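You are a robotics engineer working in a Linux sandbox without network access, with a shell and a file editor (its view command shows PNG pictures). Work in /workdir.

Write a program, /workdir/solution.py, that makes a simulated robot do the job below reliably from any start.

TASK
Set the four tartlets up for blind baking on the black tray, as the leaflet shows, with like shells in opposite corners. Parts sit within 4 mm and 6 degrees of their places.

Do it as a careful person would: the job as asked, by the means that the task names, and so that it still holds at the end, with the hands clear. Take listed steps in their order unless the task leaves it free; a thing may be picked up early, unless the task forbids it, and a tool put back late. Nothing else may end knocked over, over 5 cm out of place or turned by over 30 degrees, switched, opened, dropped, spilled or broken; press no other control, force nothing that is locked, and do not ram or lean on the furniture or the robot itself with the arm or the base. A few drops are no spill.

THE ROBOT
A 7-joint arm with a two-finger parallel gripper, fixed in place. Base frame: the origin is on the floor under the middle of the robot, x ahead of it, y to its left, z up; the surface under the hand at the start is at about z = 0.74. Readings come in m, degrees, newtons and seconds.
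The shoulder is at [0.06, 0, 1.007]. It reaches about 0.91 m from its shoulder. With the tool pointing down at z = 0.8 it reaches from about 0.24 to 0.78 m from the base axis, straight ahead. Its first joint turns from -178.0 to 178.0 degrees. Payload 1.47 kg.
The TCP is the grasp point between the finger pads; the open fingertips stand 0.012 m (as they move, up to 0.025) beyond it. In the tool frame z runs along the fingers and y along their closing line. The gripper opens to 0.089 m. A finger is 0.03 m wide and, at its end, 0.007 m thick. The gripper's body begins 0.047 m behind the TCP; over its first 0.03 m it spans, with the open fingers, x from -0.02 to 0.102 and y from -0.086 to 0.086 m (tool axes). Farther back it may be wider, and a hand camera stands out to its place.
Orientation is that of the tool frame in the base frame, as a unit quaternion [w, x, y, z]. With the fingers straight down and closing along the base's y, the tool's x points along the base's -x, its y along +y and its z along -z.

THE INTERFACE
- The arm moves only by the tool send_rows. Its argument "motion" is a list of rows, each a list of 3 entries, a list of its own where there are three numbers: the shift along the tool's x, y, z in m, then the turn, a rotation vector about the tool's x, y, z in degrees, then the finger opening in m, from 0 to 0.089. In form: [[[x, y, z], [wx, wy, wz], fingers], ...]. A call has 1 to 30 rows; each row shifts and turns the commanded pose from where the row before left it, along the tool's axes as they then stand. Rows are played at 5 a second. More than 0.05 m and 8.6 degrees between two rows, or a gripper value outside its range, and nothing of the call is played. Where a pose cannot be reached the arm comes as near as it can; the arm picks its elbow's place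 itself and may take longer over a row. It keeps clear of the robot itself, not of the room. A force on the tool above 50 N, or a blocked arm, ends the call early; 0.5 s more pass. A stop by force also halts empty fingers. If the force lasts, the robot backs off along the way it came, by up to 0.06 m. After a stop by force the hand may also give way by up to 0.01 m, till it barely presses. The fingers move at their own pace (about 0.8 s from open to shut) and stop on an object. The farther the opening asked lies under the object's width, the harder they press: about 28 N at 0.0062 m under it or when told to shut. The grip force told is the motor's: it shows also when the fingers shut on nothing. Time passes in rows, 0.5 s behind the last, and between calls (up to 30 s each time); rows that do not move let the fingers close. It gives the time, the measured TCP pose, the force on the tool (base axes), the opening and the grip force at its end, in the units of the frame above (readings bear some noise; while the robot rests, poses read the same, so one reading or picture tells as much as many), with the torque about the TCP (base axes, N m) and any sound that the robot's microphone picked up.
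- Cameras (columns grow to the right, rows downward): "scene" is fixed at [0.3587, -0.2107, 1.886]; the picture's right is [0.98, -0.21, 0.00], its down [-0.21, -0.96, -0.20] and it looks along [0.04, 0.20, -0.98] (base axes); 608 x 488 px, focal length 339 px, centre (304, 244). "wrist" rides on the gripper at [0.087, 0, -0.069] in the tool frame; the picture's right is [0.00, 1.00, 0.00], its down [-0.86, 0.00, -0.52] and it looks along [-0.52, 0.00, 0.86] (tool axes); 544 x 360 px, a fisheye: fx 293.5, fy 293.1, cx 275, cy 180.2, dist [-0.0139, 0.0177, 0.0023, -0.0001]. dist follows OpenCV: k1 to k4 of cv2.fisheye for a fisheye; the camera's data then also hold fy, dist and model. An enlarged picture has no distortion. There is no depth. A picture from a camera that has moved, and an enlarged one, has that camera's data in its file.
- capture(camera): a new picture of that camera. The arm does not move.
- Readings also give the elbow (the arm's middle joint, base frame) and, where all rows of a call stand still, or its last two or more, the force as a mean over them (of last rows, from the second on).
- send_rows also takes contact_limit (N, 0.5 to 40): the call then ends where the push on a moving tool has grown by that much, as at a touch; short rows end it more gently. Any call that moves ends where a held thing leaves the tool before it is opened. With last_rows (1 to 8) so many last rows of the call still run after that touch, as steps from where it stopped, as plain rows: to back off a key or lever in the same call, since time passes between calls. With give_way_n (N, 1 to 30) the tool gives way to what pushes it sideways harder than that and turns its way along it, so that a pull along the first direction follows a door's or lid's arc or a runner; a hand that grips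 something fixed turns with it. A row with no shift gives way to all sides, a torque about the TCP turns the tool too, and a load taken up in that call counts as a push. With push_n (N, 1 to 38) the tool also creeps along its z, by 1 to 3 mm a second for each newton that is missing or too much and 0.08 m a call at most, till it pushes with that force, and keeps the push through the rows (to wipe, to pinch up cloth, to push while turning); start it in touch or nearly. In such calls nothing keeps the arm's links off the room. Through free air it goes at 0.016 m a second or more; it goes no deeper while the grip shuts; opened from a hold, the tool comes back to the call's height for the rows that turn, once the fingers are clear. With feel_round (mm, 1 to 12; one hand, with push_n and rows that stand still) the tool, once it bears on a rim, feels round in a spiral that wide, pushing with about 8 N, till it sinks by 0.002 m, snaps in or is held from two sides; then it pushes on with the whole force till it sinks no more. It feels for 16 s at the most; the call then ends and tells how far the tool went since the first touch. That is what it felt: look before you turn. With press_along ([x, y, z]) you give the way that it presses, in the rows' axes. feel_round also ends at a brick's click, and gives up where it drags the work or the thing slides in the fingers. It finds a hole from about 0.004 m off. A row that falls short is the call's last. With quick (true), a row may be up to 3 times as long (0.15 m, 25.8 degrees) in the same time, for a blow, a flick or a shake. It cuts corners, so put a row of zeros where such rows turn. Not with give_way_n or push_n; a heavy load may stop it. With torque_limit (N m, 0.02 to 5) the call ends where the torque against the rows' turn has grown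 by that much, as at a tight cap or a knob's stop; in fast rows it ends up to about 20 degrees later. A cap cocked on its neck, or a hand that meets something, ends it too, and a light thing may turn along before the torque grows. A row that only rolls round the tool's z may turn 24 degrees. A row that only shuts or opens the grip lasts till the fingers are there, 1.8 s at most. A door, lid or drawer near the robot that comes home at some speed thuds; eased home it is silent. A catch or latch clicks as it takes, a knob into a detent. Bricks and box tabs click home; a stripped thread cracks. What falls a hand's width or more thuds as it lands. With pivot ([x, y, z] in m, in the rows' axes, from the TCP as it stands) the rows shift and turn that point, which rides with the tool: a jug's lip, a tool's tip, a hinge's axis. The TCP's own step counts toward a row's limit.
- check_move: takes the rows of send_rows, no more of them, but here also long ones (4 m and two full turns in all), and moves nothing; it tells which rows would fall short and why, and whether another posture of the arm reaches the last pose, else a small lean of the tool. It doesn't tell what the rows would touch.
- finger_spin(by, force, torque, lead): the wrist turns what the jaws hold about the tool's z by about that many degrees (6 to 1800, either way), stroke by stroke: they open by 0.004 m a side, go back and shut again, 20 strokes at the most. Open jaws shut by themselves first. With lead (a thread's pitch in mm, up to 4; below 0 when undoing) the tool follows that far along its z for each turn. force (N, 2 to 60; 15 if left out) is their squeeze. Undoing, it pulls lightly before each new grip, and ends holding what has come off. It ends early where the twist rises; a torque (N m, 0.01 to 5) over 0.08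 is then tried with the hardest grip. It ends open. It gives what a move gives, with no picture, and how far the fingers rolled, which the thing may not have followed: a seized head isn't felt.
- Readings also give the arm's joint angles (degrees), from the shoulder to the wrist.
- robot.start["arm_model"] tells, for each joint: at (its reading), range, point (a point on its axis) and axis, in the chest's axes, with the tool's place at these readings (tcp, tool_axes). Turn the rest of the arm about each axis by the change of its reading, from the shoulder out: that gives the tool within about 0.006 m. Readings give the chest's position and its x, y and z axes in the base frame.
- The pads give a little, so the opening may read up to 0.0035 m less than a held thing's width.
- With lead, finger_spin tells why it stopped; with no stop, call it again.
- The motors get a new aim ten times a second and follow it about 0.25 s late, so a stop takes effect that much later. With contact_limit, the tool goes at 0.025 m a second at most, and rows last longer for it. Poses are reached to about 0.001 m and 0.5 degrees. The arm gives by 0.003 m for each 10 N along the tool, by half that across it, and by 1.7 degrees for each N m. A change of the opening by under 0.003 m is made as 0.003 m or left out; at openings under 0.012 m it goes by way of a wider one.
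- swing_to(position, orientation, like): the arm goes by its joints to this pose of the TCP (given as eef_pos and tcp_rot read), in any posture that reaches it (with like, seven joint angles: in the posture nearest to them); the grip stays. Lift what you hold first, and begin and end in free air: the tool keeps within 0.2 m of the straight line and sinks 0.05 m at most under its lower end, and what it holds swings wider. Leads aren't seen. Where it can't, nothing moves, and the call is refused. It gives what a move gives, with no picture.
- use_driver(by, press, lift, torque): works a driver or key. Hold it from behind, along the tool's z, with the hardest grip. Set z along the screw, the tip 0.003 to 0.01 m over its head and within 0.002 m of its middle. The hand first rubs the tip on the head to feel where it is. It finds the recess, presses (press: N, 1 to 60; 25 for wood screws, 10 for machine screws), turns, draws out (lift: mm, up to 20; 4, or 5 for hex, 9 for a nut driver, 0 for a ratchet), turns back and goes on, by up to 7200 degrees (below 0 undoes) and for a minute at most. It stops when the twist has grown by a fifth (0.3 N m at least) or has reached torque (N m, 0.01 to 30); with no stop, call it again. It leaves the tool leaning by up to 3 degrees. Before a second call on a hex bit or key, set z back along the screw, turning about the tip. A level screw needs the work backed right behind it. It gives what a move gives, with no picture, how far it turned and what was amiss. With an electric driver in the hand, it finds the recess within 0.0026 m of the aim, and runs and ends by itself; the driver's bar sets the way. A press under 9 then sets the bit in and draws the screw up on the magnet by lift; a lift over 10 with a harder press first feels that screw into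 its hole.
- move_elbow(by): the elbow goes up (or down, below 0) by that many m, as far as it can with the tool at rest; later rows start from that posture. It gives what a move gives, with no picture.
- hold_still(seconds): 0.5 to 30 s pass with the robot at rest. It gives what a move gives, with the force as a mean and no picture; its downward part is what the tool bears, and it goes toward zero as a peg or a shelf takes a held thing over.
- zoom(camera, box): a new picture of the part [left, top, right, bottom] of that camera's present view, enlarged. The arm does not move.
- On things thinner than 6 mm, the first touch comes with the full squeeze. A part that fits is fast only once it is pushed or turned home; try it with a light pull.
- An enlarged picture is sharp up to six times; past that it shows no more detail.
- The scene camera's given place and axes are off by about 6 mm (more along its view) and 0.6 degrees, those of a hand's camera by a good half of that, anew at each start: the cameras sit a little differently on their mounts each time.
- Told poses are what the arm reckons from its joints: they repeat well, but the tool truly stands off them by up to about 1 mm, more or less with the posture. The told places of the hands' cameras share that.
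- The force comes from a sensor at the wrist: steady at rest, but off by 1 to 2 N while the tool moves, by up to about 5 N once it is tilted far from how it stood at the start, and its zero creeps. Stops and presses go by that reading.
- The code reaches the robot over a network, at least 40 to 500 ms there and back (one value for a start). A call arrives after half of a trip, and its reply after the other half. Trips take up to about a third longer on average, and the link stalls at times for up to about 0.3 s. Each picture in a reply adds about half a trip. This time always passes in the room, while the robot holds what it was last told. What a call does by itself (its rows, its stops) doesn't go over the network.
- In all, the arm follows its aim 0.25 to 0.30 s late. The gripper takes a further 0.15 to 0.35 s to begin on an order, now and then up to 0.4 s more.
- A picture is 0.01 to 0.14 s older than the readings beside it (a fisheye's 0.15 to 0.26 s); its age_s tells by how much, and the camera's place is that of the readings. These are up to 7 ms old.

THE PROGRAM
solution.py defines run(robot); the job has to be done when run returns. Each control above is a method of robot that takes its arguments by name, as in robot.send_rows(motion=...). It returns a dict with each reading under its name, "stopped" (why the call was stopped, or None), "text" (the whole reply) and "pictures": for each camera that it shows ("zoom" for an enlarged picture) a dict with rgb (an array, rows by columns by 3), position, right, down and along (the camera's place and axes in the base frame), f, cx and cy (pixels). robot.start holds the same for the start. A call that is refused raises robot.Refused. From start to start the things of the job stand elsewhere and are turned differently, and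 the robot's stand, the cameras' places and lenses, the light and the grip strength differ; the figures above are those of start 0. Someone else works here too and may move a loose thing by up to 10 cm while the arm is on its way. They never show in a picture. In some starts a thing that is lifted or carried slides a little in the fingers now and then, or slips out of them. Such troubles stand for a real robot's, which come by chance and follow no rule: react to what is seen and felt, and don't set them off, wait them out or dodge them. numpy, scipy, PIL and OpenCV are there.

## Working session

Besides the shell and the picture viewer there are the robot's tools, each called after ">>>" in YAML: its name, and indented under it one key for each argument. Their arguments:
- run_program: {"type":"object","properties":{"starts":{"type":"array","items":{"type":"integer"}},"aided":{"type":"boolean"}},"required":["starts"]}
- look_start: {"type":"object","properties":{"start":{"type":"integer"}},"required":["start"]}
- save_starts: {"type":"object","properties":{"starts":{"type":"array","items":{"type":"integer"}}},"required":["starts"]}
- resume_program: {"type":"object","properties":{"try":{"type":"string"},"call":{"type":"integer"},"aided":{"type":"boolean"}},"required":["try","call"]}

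Start 0 reads:
time_s: 0.0
eef_pos: [0.449, -0.1556, 1.0042]
tcp_rot: [0.0, 0.0, 1.0, 0.0]
ft_force: [0.0, 0.0, 0.0]
wrist_torque: [0.0, 0.0, 0.0]
opening: 0.0888
gripper_force: 0.0
joint angles: [-47.7, -12.0, 23.8, 122.4, 5.2, 68.7, 153.9]
elbow: [0.0659, 0.0249, 1.3041]
chest position: [-0.0, 0.0002, 1.0068]
chest axes: [[1.0, 0.0, 0.0], [0.0, 1.0, 0.0], [0.0, 0.0, 1.0]]
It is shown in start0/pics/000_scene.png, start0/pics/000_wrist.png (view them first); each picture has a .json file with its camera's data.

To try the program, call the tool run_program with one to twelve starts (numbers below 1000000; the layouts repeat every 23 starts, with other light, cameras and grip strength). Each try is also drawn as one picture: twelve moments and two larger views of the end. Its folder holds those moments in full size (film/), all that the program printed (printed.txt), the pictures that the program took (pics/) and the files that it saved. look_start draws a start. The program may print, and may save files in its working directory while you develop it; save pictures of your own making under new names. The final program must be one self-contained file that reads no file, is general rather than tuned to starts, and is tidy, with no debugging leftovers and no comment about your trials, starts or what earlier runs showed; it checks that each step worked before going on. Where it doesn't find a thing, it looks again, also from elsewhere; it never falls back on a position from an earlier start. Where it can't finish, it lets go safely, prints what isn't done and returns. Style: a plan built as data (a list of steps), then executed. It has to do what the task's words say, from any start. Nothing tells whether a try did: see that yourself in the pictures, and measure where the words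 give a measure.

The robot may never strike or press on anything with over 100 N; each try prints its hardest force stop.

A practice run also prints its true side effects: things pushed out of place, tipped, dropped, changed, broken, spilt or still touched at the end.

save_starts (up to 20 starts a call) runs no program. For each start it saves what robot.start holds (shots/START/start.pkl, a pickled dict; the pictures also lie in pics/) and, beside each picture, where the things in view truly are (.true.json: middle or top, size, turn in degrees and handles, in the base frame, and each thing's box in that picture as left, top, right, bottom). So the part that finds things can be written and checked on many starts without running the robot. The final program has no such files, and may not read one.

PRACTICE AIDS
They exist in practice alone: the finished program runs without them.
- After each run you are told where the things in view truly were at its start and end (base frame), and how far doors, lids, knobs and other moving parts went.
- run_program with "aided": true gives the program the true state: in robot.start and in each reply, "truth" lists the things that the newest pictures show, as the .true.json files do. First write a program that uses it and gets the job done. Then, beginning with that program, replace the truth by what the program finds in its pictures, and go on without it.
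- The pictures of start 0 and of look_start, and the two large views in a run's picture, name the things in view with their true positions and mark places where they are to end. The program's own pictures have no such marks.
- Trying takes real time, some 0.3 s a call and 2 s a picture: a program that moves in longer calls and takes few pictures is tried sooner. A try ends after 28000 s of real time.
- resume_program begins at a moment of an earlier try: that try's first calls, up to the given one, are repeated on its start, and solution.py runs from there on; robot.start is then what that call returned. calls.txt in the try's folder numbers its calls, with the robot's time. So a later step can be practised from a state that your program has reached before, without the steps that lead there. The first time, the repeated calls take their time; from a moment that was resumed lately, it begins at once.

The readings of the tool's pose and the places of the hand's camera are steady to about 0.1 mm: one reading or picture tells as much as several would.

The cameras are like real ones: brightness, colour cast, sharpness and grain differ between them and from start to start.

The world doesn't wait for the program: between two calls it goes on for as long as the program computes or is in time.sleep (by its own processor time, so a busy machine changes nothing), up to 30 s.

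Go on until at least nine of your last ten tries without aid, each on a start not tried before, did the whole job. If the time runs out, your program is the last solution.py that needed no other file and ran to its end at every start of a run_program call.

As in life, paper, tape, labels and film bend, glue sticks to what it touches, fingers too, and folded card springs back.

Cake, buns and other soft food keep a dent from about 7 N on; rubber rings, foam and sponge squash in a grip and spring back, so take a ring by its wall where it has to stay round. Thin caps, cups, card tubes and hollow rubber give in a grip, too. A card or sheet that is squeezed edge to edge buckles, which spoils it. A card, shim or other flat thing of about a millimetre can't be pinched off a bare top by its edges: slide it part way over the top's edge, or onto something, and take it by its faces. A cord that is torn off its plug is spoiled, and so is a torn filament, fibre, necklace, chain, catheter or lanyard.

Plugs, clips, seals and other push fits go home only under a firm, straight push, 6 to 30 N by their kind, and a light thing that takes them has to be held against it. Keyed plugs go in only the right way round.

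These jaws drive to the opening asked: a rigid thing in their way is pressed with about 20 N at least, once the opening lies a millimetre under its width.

```bash
cd /workdir; ls -laR . | head -50; cat start0/pics/*.json; nproc; free -g; python3 -c "import cv2, numpy, scipy; print(cv2.__version__, numpy.__version__, scipy.__version__)"; pip list 2>/dev/null
```

```text
.:
total 16
drwxr-xr-x  4 agent agent 4096 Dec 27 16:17 .
drwxr-xr-x 22 root  root  4096 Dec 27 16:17 ..
drwxr-xr-x  2 agent agent 4096 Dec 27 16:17 pics
drwxr-xr-x  3 agent agent 4096 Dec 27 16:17 start0

./pics:
total 8
drwxr-xr-x 2 agent agent 4096 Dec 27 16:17 .
drwxr-xr-x 4 agent agent 4096 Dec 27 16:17 ..

./start0:
total 12
drwxr-xr-x 3 agent agent 4096 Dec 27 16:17 .
drwxr-xr-x 4 agent agent 4096 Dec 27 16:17 ..
drwxr-xr-x 2 agent agent 4096 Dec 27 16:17 pics

./start0/pics:
total 784
drwxr-xr-x 2 agent agent   4096 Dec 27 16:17 .
drwxr-xr-x 3 agent agent   4096 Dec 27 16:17 ..
-rw-r--r-- 1 agent agent    195 Jan  1  1970 000_scene.json
-rw-r--r-- 1 agent agent 487568 Jan  1  1970 000_scene.png
-rw-r--r-- 1 agent agent    274 Jan  1  1970 000_wrist.json
-rw-r--r-- 1 agent agent 291131 Jan  1  1970 000_wrist.png
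{"position": [0.3587, -0.2107, 1.886], "right": [0.977, -0.213, 0.0], "down": [-0.2087, -0.957, -0.2013], "along": [0.0429, 0.1967, -0.9795], "f": 339.1, "cx": 304.0, "cy": 244.0, "age_s": 0.076}{"position": [0.3619, -0.156, 1.0731], "right": [0.0011, 1.0, -0.0012], "down": [0.8547, -0.0003, 0.5192], "along": [0.5192, -0.0016, -0.8547], "f": 293.5, "cx": 275.0, "cy": 180.2, "fy": 293.1, "dist": [-0.0139, 0.0177, 0.0023, -0.0001], "model": "fisheye", "age_s": 0.229}2
               total        used        free      shared  buff/cache   available
Mem:               3           0           3           0           0           3
Swap:              0           0           0
4.12.0 2.3.5 1.16.1
```

View /workdir/start0/pics/000_scene.png

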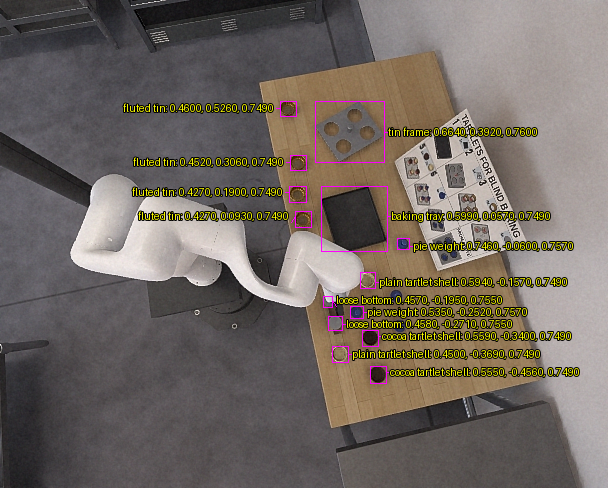

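View /workdir/start0/pics/000_wrist.png

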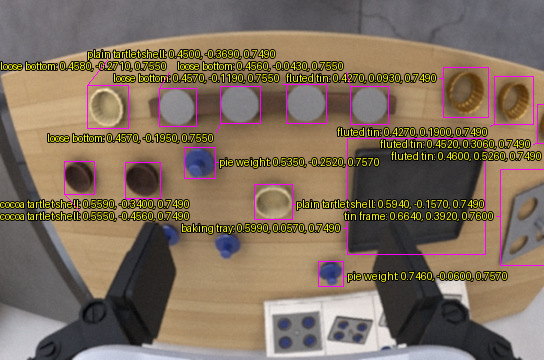

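>>> save_starts:
  starts: [0,1,2,3,4,5,6,7,8,9,10,11]

```text
shots/0: start.pkl, pics/000_scene.true.json, pics/000_wrist.true.json
shots/1: start.pkl, pics/000_scene.true.json, pics/000_wrist.true.json
shots/2: start.pkl, pics/000_scene.true.json, pics/000_wrist.true.json
shots/3: start.pkl, pics/000_scene.true.json, pics/000_wrist.true.json
shots/4: start.pkl, pics/000_scene.true.json, pics/000_wrist.true.json
shots/5: start.pkl, pics/000_scene.true.json, pics/000_wrist.true.json
shots/6: start.pkl, pics/000_scene.true.json, pics/000_wrist.true.json
shots/7: start.pkl, pics/000_scene.true.json, pics/000_wrist.true.json
shots/8: start.pkl, pics/000_scene.true.json, pics/000_wrist.true.json
shots/9: start.pkl, pics/000_scene.true.json, pics/000_wrist.true.json
shots/10: start.pkl, pics/000_scene.true.json, pics/000_wrist.true.json
shots/11: start.pkl, pics/000_scene.true.json, pics/000_wrist.true.json
```

```bash
cd /workdir; cat > solution.py <<'EOF'
import numpy as np
def run(robot):
    s = robot.start
    for k,v in s.items():
        if k!='pictures': print(k, v)
    print({k:{kk:(vv if kk!='rgb' else vv.shape) for kk,vv in v.items()} for k,v in s['pictures'].items()})
    r = robot.zoom(camera='scene', box=[390,100,540,275])
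    print(r['text'])
    print({k:{kk:(vv if kk!='rgb' else vv.shape) for kk,vv in v.items()} for k,v in r['pictures'].items()})
    r = robot.zoom(camera='scene', box=[395,105,495,195])
    r = robot.zoom(camera='scene', box=[420,180,530,275])
    r = robot.zoom(camera='scene', box=[270,85,400,185])
    r = robot.zoom(camera='scene', box=[280,170,410,270])
    r = robot.zoom(camera='scene', box=[310,270,440,390])
    r = robot.zoom(camera='wrist', box=[60,60,260,200])
    print(r['text'])
    print({k:{kk:(vv if kk!='rgb' else vv.shape) for kk,vv in v.items()} for k,v in r['pictures'].items()})
    r = robot.zoom(camera='wrist', box=[400,40,544,160])
EOF
```

```text
(no output)
```

>>> run_program:
  starts: [0]
  aided: true

```text
start 0: the program ran to its end; ended at 2 s after 8 calls; force stops 0; side effects: none; picture: runs/002_start0/film.png
truly, at the start (base frame, m): baking tray middle [0.599, 0.057, 0.749], turned -86.0 degrees; tin frame middle [0.664, 0.392, 0.76], turned -160.0 degrees; fluted tin middle [0.427, 0.19, 0.749], turned -101.0 degrees; fluted tin middle [0.452, 0.306, 0.749], turned -19.0 degrees; fluted tin middle [0.46, 0.526, 0.749], turned -111.0 degrees; fluted tin middle [0.427, 0.093, 0.749], turned -97.0 degrees; loose bottom middle [0.456, -0.043, 0.755], turned -89.0 degrees; loose bottom middle [0.457, -0.119, 0.755], turned -89.0 degrees; loose bottom middle [0.457, -0.195, 0.755], turned -89.0 degrees; loose bottom middle [0.458, -0.271, 0.755], turned -89.0 degrees; plain tartlet shell middle [0.594, -0.157, 0.749], turned -87.0 degrees; cocoa tartlet shell middle [0.559, -0.34, 0.749], turned -88.0 degrees; cocoa tartlet shell middle [0.555, -0.456, 0.749], turned -133.0 degrees; plain tartlet shell middle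 [0.45, -0.369, 0.749], turned 80.0 degrees; pie weight middle [0.746, -0.06, 0.757], turned -103.0 degrees; pie weight middle [0.535, -0.252, 0.757], turned -86.0 degrees
truly, at the end (base frame, m): baking tray middle [0.599, 0.057, 0.749], turned -86.0 degrees; tin frame middle [0.664, 0.392, 0.76], turned -160.0 degrees; fluted tin middle [0.427, 0.19, 0.749], turned -101.0 degrees; fluted tin middle [0.452, 0.306, 0.749], turned -19.0 degrees; fluted tin middle [0.46, 0.526, 0.749], turned -111.0 degrees; fluted tin middle [0.427, 0.093, 0.749], turned -97.0 degrees; loose bottom middle [0.456, -0.043, 0.755], turned -89.0 degrees; loose bottom middle [0.457, -0.119, 0.755], turned -89.0 degrees; loose bottom middle [0.457, -0.195, 0.755], turned -89.0 degrees; loose bottom middle [0.458, -0.271, 0.755], turned -89.0 degrees; plain tartlet shell middle [0.594, -0.157, 0.749], turned -87.0 degrees; cocoa tartlet shell middle [0.559, -0.34, 0.749], turned -88.0 degrees; cocoa tartlet shell middle [0.555, -0.456, 0.749], turned -133.0 degrees; plain tartlet shell middle [0.45, -0.369, 0.749], turned 80.0 degrees; pie weight middle [0.746, -0.06, 0.757], turned -103.0 degrees; pie weight middle [0.535, -0.252, 0.757], turned -86.0 degrees
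yaw': -133.0, 'tilt': 0, 'foot_top_z': [0.74, 0.758]}, {'name': 'plain tartlet shell', 'centre': [0.45, -0.369, 0.749], 'size': [0.052, 0.052, 0.018], 'yaw': 80.0, 'tilt': 0, 'foot_top_z': [0.74, 0.758]}, {'name': 'pie weight', 'centre': [0.746, -0.06, 0.757], 'size': [0.041, 0.041, 0.034], 'yaw': -103.0, 'tilt': 0, 'foot_top_z': [0.74, 0.774]}, {'name': 'pie weight', 'centre': [0.535, -0.252, 0.757], 'size': [0.041, 0.041, 0.034], 'yaw': -86.0, 'tilt': 0, 'foot_top_z': [0.74, 0.774]}]
arm_model {'at': [-47.66, -12.03, 23.84, 122.41, 5.2, 68.69, 153.87], 'range': [[-175.0, 175.0], [-116.0, 118.0], [-175.0, 175.0], [-3.0, 181.0], [-175.0, 175.0], [-95.0, 178.0], [-175.0, 175.0]], 'point': [[0.06, 0.0, 0.0], [0.06, 0.0, 0.0], [0.0189, 0.0451, 0.2866], [0.0662, 0.0247, 0.2966], [0.3808, -0.1221, 0.2441], [0.3808, -0.1221, 0.2441], [0.4491, -0.1556, 0.1471]], 'axis': [[0.0, 0.0, 1.0], [0.7392, 0.6735, 0.0], [-0.1403, 0.154, 0.9781], [0.4098, 0.9083, -0.0842], [0.8362, -0.4109, -0.3633], [0.4412, 0.8974, 0.0002], [0.0003, 0.0001, -1.0]], 'slides': [False, False, False, False, False, False, False], 'tcp': [0.4491, -0.1556, -0.0027], 'tool_axes': [[-1.0, 0.0008, -0.0003], [0.0008, 1.0, 0.0001], [0.0003, 0.0001, -1.0]]}
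{'scene': {'position': array([ 0.3587, -0.2107,  1.886 ]), 'right': array([ 0.977, -0.213,  0.   ]), 'down': array([-0.2087, -0.957 , -0.2013]), 'along': array([ 0.0429,  0.1967, -0.9795]), 'f': 339.1, 'cx': 304.0, 'cy': 244.0, 'age_s': 0.076, 'rgb': (488, 608, 3)}, 'wrist': {'position': array([ 0.3619, -0.156 ,  1.0731]), 'right': array([ 0.0011,  1.    , -0.0012]), 'down': array([ 8.547e-01, -3.000e-04,  5.192e-01]), 'along': array([ 0.5192, -0.0016, -0.8547]), 'f': 293.5, 'cx': 275.0, 'cy': 180.2, 'fy': 293.1, 'dist': array([-0.0139,  0.0177,  0.0023, -0.0001]), 'model': 'fisheye', 'age_s': 0.229, 'rgb': (360, 544, 3)}}
2.79 times; it has an f, cx and cy of its own
{'zoom': {'position': array([ 0.3587, -0.2107,  1.886 ]), 'right': array([ 0.977, -0.213,  0.   ]), 'down': array([-0.2087, -0.957 , -0.2013]), 'along': array([ 0.0429,  0.1967, -0.9795]), 'f': 945.7, 'cx': -145.0, 'cy': 401.6, 'age_s': 0.076, 'rgb': (488, 608, 3)}}
2.01 times; it has an f, cx and cy of its own
{'zoom': {'position': array([ 0.3619, -0.156 ,  1.0731]), 'right': array([ 0.0011,  1.    , -0.0012]), 'down': array([ 8.547e-01, -3.000e-04,  5.191e-01]), 'along': array([ 0.5191, -0.0017, -0.8547]), 'f': 590.5, 'cx': 574.1, 'cy': 407.9, 'age_s': 0.216, 'rgb': (544, 544, 3)}}
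```

```bash
cd /workdir; ls -R runs/002_start0; cat runs/002_start0/printed.txt | cut -c1-6000; cat runs/002_start0/calls.txt; cat shots/0/pics/000_scene.true.json
```

```text
runs/002_start0:
calls.txt
film
film.png
pics
printed.txt
solution.py

runs/002_start0/film:
00_0s.png
01_0s.png
02_0s.png
03_0s.png
04_0s.png
05_0s.png
06_2s.png
07_2s.png
08_2s.png
09_2s.png
10_2s.png
11_2s.png

runs/002_start0/pics:
000_scene.json
000_scene.png
000_wrist.json
000_wrist.png
001_zoom.json
001_zoom.png
002_zoom.json
002_zoom.png
003_zoom.json
003_zoom.png
004_zoom.json
004_zoom.png
005_zoom.json
005_zoom.png
006_zoom.json
006_zoom.png
007_zoom.json
007_zoom.png
008_zoom.json
008_zoom.png
stopped None
text time_s: 0.0
eef_pos: [0.449, -0.1556, 1.0042]
tcp_rot: [0.0, 0.0, 1.0, 0.0]
ft_force: [0.0, 0.0, 0.0]
wrist_torque: [0.0, 0.0, 0.0]
opening: 0.0888
gripper_force: 0.0
joint angles: [-47.7, -12.0, 23.8, 122.4, 5.2, 68.7, 153.9]
elbow: [0.0659, 0.0249, 1.3041]
chest position: [-0.0, 0.0002, 1.0068]
chest axes: [[1.0, 0.0, 0.0], [0.0, 1.0, 0.0], [0.0, 0.0, 1.0]]
time_s 0.0
eef_pos [0.449, -0.1556, 1.0042]
tcp_rot [0.0, 0.0, 1.0, 0.0]
ft_force [0.0, 0.0, 0.0]
wrist_torque [0.0, 0.0, 0.0]
opening 0.0888
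gripper_force 0.0
joint angles [-47.7, -12.0, 23.8, 122.4, 5.2, 68.7, 153.9]
elbow [0.0659, 0.0249, 1.3041]
chest position [-0.0, 0.0002, 1.0068]
chest axes [[1.0, 0.0, 0.0], [0.0, 1.0, 0.0], [0.0, 0.0, 1.0]]
truth [{'name': 'baking tray', 'centre': [0.599, 0.057, 0.749], 'size': [0.206, 0.176, 0.018], 'yaw': -86.0, 'tilt': 0, 'foot_top_z': [0.74, 0.758]}, {'name': 'tin frame', 'centre': [0.664, 0.392, 0.76], 'size': [0.197, 0.167, 0.04], 'yaw': -160.0, 'tilt': 0, 'foot_top_z': [0.74, 0.78]}, {'name': 'fluted tin', 'centre': [0.427, 0.19, 0.749], 'size': [0.058, 0.058, 0.018], 'yaw': -101.0, 'tilt': 0, 'foot_top_z': [0.74, 0.758]}, {'name': 'fluted tin', 'centre': [0.452, 0.306, 0.749], 'size': [0.058, 0.058, 0.018], 'yaw': -19.0, 'tilt': 0, 'foot_top_z': [0.74, 0.758]}, {'name': 'fluted tin', 'centre': [0.46, 0.526, 0.749], 'size': [0.058, 0.058, 0.018], 'yaw': -111.0, 'tilt': 0, 'foot_top_z': [0.74, 0.758]}, {'name': 'fluted tin', 'centre': [0.427, 0.093, 0.749], 'size': [0.058, 0.058, 0.018], 'yaw': -97.0, 'tilt': 0, 'foot_top_z': [0.74, 0.758]}, {'name': 'loose bottom', 'centre': [0.456, -0.043, 0.755], 'size': [0.044, 0.044, 0.002], 'yaw': -89.0, 'tilt': 0, 'foot_top_z': [0.754, 0.756]}, {'name': 'loose bottom', 'centre': [0.457, -0.119, 0.755], 'size': [0.044, 0.044, 0.002], 'yaw': -89.0, 'tilt': 0, 'foot_top_z': [0.754, 0.756]}, {'name': 'loose bottom', 'centre': [0.457, -0.195, 0.755], 'size': [0.044, 0.044, 0.002], 'yaw': -89.0, 'tilt': 0, 'foot_top_z': [0.754, 0.756]}, {'name': 'loose bottom', 'centre': [0.458, -0.271, 0.755], 'size': [0.044, 0.044, 0.002], 'yaw': -89.0, 'tilt': 0, 'foot_top_z': [0.754, 0.756]}, {'name': 'plain tartlet shell', 'centre': [0.594, -0.157, 0.749], 'size': [0.052, 0.052, 0.018], 'yaw': -87.0, 'tilt': 0, 'foot_top_z': [0.74, 0.758]},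 {'name': 'cocoa tartlet shell', 'centre': [0.559, -0.34, 0.749], 'size': [0.052, 0.052, 0.018], 'yaw': -88.0, 'tilt': 0, 'foot_top_z': [0.74, 0.758]}, {'name': 'cocoa tartlet shell', 'centre': [0.555, -0.456, 0.749], 'size': [0.052, 0.052, 0.018], 'yaw': -133.0, 'tilt': 0, 'foot_top_z': [0.74, 0.758]}, {'name': 'plain tartlet shell', 'centre': [0.45, -0.369, 0.749], 'size': [0.052, 0.052, 0.018], 'yaw': 80.0, 'tilt': 0, 'foot_top_z': [0.74, 0.758]}, {'name': 'pie weight', 'centre': [0.746, -0.06, 0.757], 'size': [0.041, 0.041, 0.034], 'yaw': -103.0, 'tilt': 0, 'foot_top_z': [0.74, 0.774]}, {'name': 'pie weight', 'centre': [0.535, -0.252, 0.757], 'size': [0.041, 0.041, 0.034], 'yaw': -86.0, 'tilt': 0, 'foot_top_z': [0.74, 0.774]}]
arm_model {'at': [-47.66, -12.03, 23.84, 122.41, 5.2, 68.69, 153.87], 'range': [[-175.0, 175.0], [-116.0, 118.0], [-175.0, 175.0], [-3.0, 181.0], [-175.0, 175.0], [-95.0, 178.0], [-175.0, 175.0]], 'point': [[0.06, 0.0, 0.0], [0.06, 0.0, 0.0], [0.0189, 0.0451, 0.2866], [0.0662, 0.0247, 0.2966], [0.3808, -0.1221, 0.2441], [0.3808, -0.1221, 0.2441], [0.4491, -0.1556, 0.1471]], 'axis': [[0.0, 0.0, 1.0], [0.7392, 0.6735, 0.0], [-0.1403, 0.154, 0.9781], [0.4098, 0.9083, -0.0842], [0.8362, -0.4109, -0.3633], [0.4412, 0.8974, 0.0002], [0.0003, 0.0001, -1.0]], 'slides': [False, False, False, False, False, False, False], 'tcp': [0.4491, -0.1556, -0.0027], 'tool_axes': [[-1.0, 0.0008, -0.0003], [0.0008, 1.0, 0.0001], [0.0003, 0.0001, -1.0]]}
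{'scene': {'position': array([ 0.3587, -0.2107,  1.886 ]), 'right': array([ 0.977, -0.213,  0.   ]), 'down': array([-0.2087, -0.957 , -0.2013]), 'along': array([ 0.0429,  0.1967, -0.9795]), 'f': 339.1, 'cx': 304.0, 'cy': 244.0, 'age_s': 0.076, 'rgb': (488, 608, 3)}, 'wrist': {'position': array([ 0.3619, -0.156 ,  1.0731]), 'right': array([ 0.0011,  1.    , -0.0012]), 'down': array([ 8.547e-01, -3.000e-04,  5.192e-01]), 'along': array([ 0.5192, -0.0016, -0.8547]), 'f': 293.5, 'cx': 275.0, 'cy': 180.2, 'fy': 293.1, 'dist': array([-0.0139,  0.0177,  0.0023, -0.0001]), 'model': 'fisheye', 'age_s': 0.229, 'rgb': (360, 544, 3)}}
2.79 times; it has an f, cx and cy of its own
{'zoom': {'position': array([ 0.3587, -0.2107,  1.886 ]), 'right': array([ 0.977, -0.213,  0.   ]), 'down': array([-0.2087, -0.957 , -0.2013]), 'along': array([ 0.0429,  0.1967, -0.9795]), 'f': 945.7, 'cx': -145.0, 'cy': 401.6, 'age_s': 0.076, 'rgb': (488, 608, 3)}}
2.01 times; it has an f, cx and cy of its own
{'zoom': {'position': array([ 0.3619, -0.156 ,  1.0731]), 'right': array([ 0.0011,  1.    , -0.0012]), 'down': array([ 8.547e-01, -3.000e-04,  5.191e-01]), 'along': array([ 0.5191, -0.0017, -0.8547]), 'f': 590.5, 'cx': 574.1, 'cy': 407.9, 'age_s': 0.216, 'rgb': (544, 544, 3)}}
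1 0.1 s zoom
2 0.4 s zoom
3 0.6 s zoom
4 0.9 s zoom
5 1.2 s zoom
6 1.5 s zoom
7 1.8 s zoom
8 2.0 s zoom
{"time_s": 0.0, "things": [{"name": "baking tray", "centre": [0.599, 0.057, 0.749], "size": [0.206, 0.176, 0.018], "yaw": -86.0, "tilt": 0, "foot_top_z": [0.74, 0.758], "box": [321, 186, 387, 251]}, {"name": "tin frame", "centre": [0.664, 0.392, 0.76], "size": [0.197, 0.167, 0.04], "yaw": -160.0, "tilt": 0, "foot_top_z": [0.74, 0.78], "box": [315, 101, 384, 162]}, {"name": "fluted tin", "centre": [0.427, 0.19, 0.749], "size": [0.058, 0.058, 0.018], "yaw": -101.0, "tilt": 0, "foot_top_z": [0.74, 0.758], "box": [289, 186, 306, 202]}, {"name": "fluted tin", "centre": [0.452, 0.306, 0.749], "size": [0.058, 0.058, 0.018], "yaw": -19.0, "tilt": 0, "foot_top_z": [0.74, 0.758], "box": [290, 155, 306, 170]}, {"name": "fluted tin", "centre": [0.46, 0.526, 0.749], "size": [0.058, 0.058, 0.018], "yaw": -111.0, "tilt": 0, "foot_top_z": [0.74, 0.758], "box": [280, 101, 296, 116]}, {"name": "fluted tin", "centre": [0.427, 0.093, 0.749], "size": [0.058, 0.058, 0.018], "yaw": -97.0, "tilt": 0, "foot_top_z": [0.74, 0.758], "box": [295, 211, 311, 227]}, {"name": "loose bottom", "centre": [0.456, -0.043, 0.755], "size": [0.044, 0.044, 0.002], "yaw": -89.0, "tilt": 0, "foot_top_z": [0.754, 0.756]}, {"name": "loose bottom", "centre": [0.457, -0.119, 0.755], "size": [0.044, 0.044, 0.002], "yaw": -89.0, "tilt": 0, "foot_top_z": [0.754, 0.756]}, {"name": "loose bottom", "centre": [0.457, -0.195, 0.755], "size": [0.044, 0.044, 0.002], "yaw": -89.0, "tilt": 0, "foot_top_z": [0.754, 0.756], "box": [323, 296, 332, 307]}, {"name": "loose bottom", "centre": [0.458, -0.271, 0.755], "size": [0.044, 0.044, 0.002], "yaw": -89.0, "tilt": 0, "foot_top_z": [0.754, 0.756], "box": [328, 316, 342, 330]}, {"name":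 "plain tartlet shell", "centre": [0.594, -0.157, 0.749], "size": [0.052, 0.052, 0.018], "yaw": -87.0, "tilt": 0, "foot_top_z": [0.74, 0.758], "box": [360, 272, 375, 288]}, {"name": "cocoa tartlet shell", "centre": [0.559, -0.34, 0.749], "size": [0.052, 0.052, 0.018], "yaw": -88.0, "tilt": 0, "foot_top_z": [0.74, 0.758], "box": [362, 330, 378, 346]}, {"name": "cocoa tartlet shell", "centre": [0.555, -0.456, 0.749], "size": [0.052, 0.052, 0.018], "yaw": -133.0, "tilt": 0, "foot_top_z": [0.74, 0.758], "box": [370, 366, 386, 383]}, {"name": "plain tartlet shell", "centre": [0.45, -0.369, 0.749], "size": [0.052, 0.052, 0.018], "yaw": 80.0, "tilt": 0, "foot_top_z": [0.74, 0.758], "box": [332, 346, 348, 362]}, {"name": "pie weight", "centre": [0.746, -0.06, 0.757], "size": [0.041, 0.041, 0.034], "yaw": -103.0, "tilt": 0, "foot_top_z": [0.74, 0.774], "box": [397, 238, 409, 249]}, {"name": "pie weight", "centre": [0.535, -0.252, 0.757], "size": [0.041, 0.041, 0.034], "yaw": -86.0, "tilt": 0, "foot_top_z": [0.74, 0.774], "box": [350, 306, 363, 318]}]}
```

View /workdir/runs/002_start0/pics/001_zoom.png

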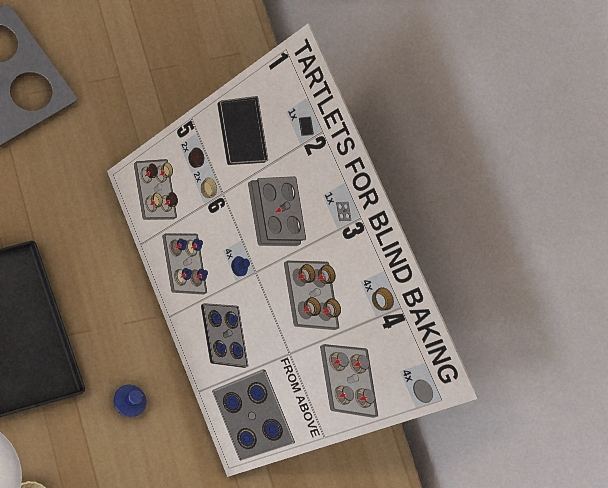

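View /workdir/runs/002_start0/pics/004_zoom.png

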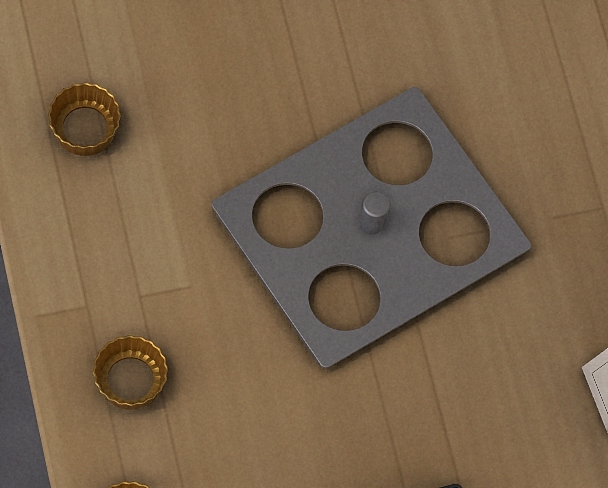

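View /workdir/runs/002_start0/film.png

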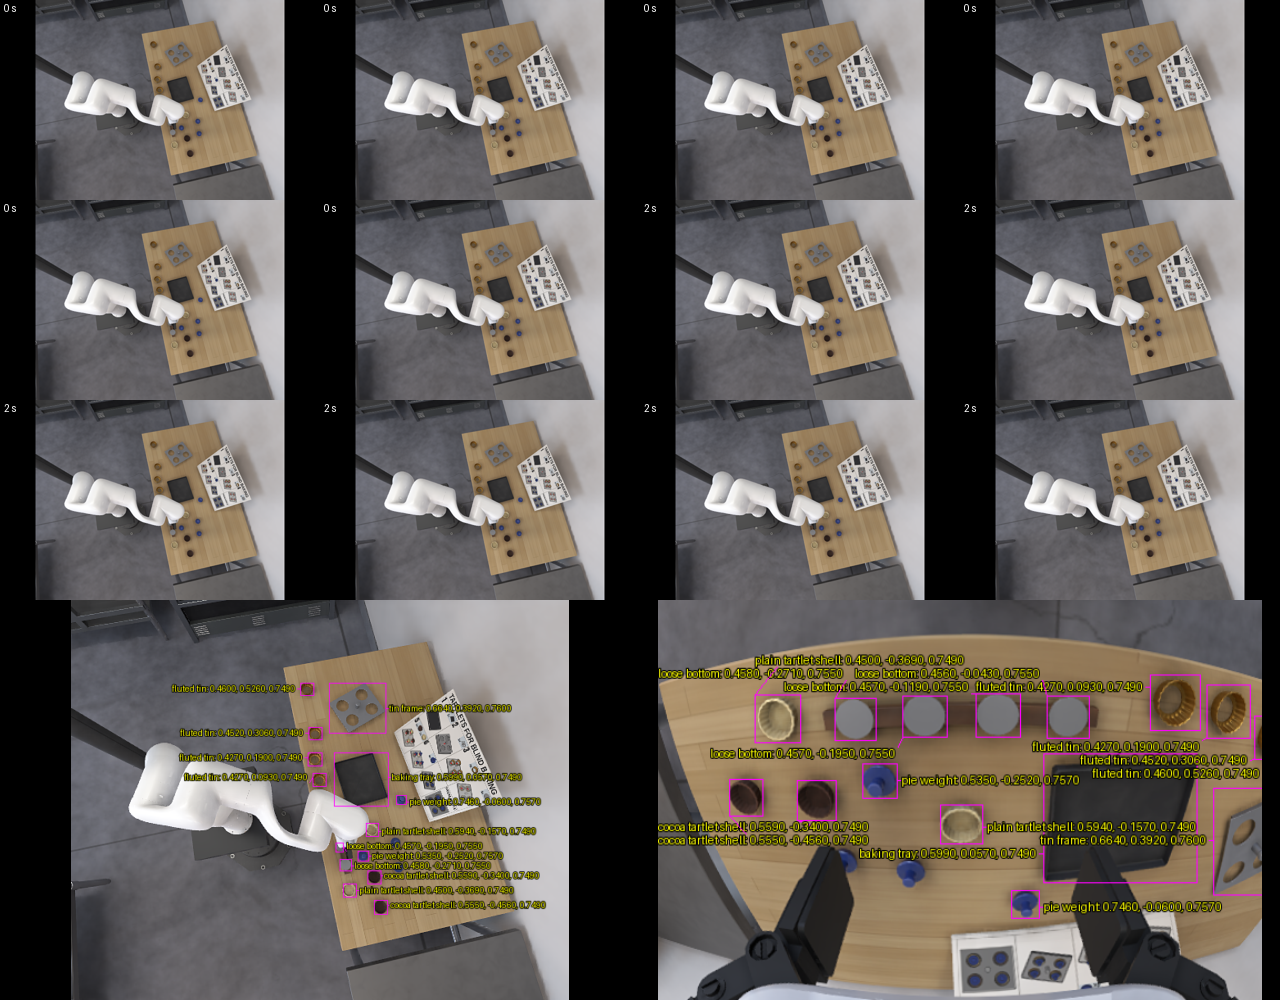

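```bash
cd /workdir; mkdir -p tmp; cat > mont.py <<'EOF'
import sys, cv2, numpy as np
def mont(files, out, cols=3, w=None):
    ims=[cv2.imread(f) if isinstance(f,str) else f for f in files]
    if w: ims=[cv2.resize(i,(w,int(i.shape[0]*w/i.shape[1])),interpolation=cv2.INTER_AREA) for i in ims]
    H=max(i.shape[0] for i in ims); W=max(i.shape[1] for i in ims)
    rows=(len(ims)+cols-1)//cols
    M=np.zeros((rows*H,cols*W,3),np.uint8)
    for k,i in enumerate(ims):
        M[k//cols*H:k//cols*H+i.shape[0],k%cols*W:k%cols*W+i.shape[1]]=i
    cv2.imwrite(out,M)
if __name__=='__main__':
    mont(sys.argv[4:],sys.argv[1],int(sys.argv[2]),int(sys.argv[3]) or None)
EOF
python3 mont.py tmp/a.png 3 0 shots/{1,2,3,4,5,6}/pics/000_scene.png; python3 mont.py tmp/b.png 2 0 runs/002_start0/pics/00{5,6,7,8}_zoom.png;  python3 mont.py tmp/c.png 3 0 shots/{7,8,9,10,11,0}/pics/000_scene.png
```

```text
(no output)
```

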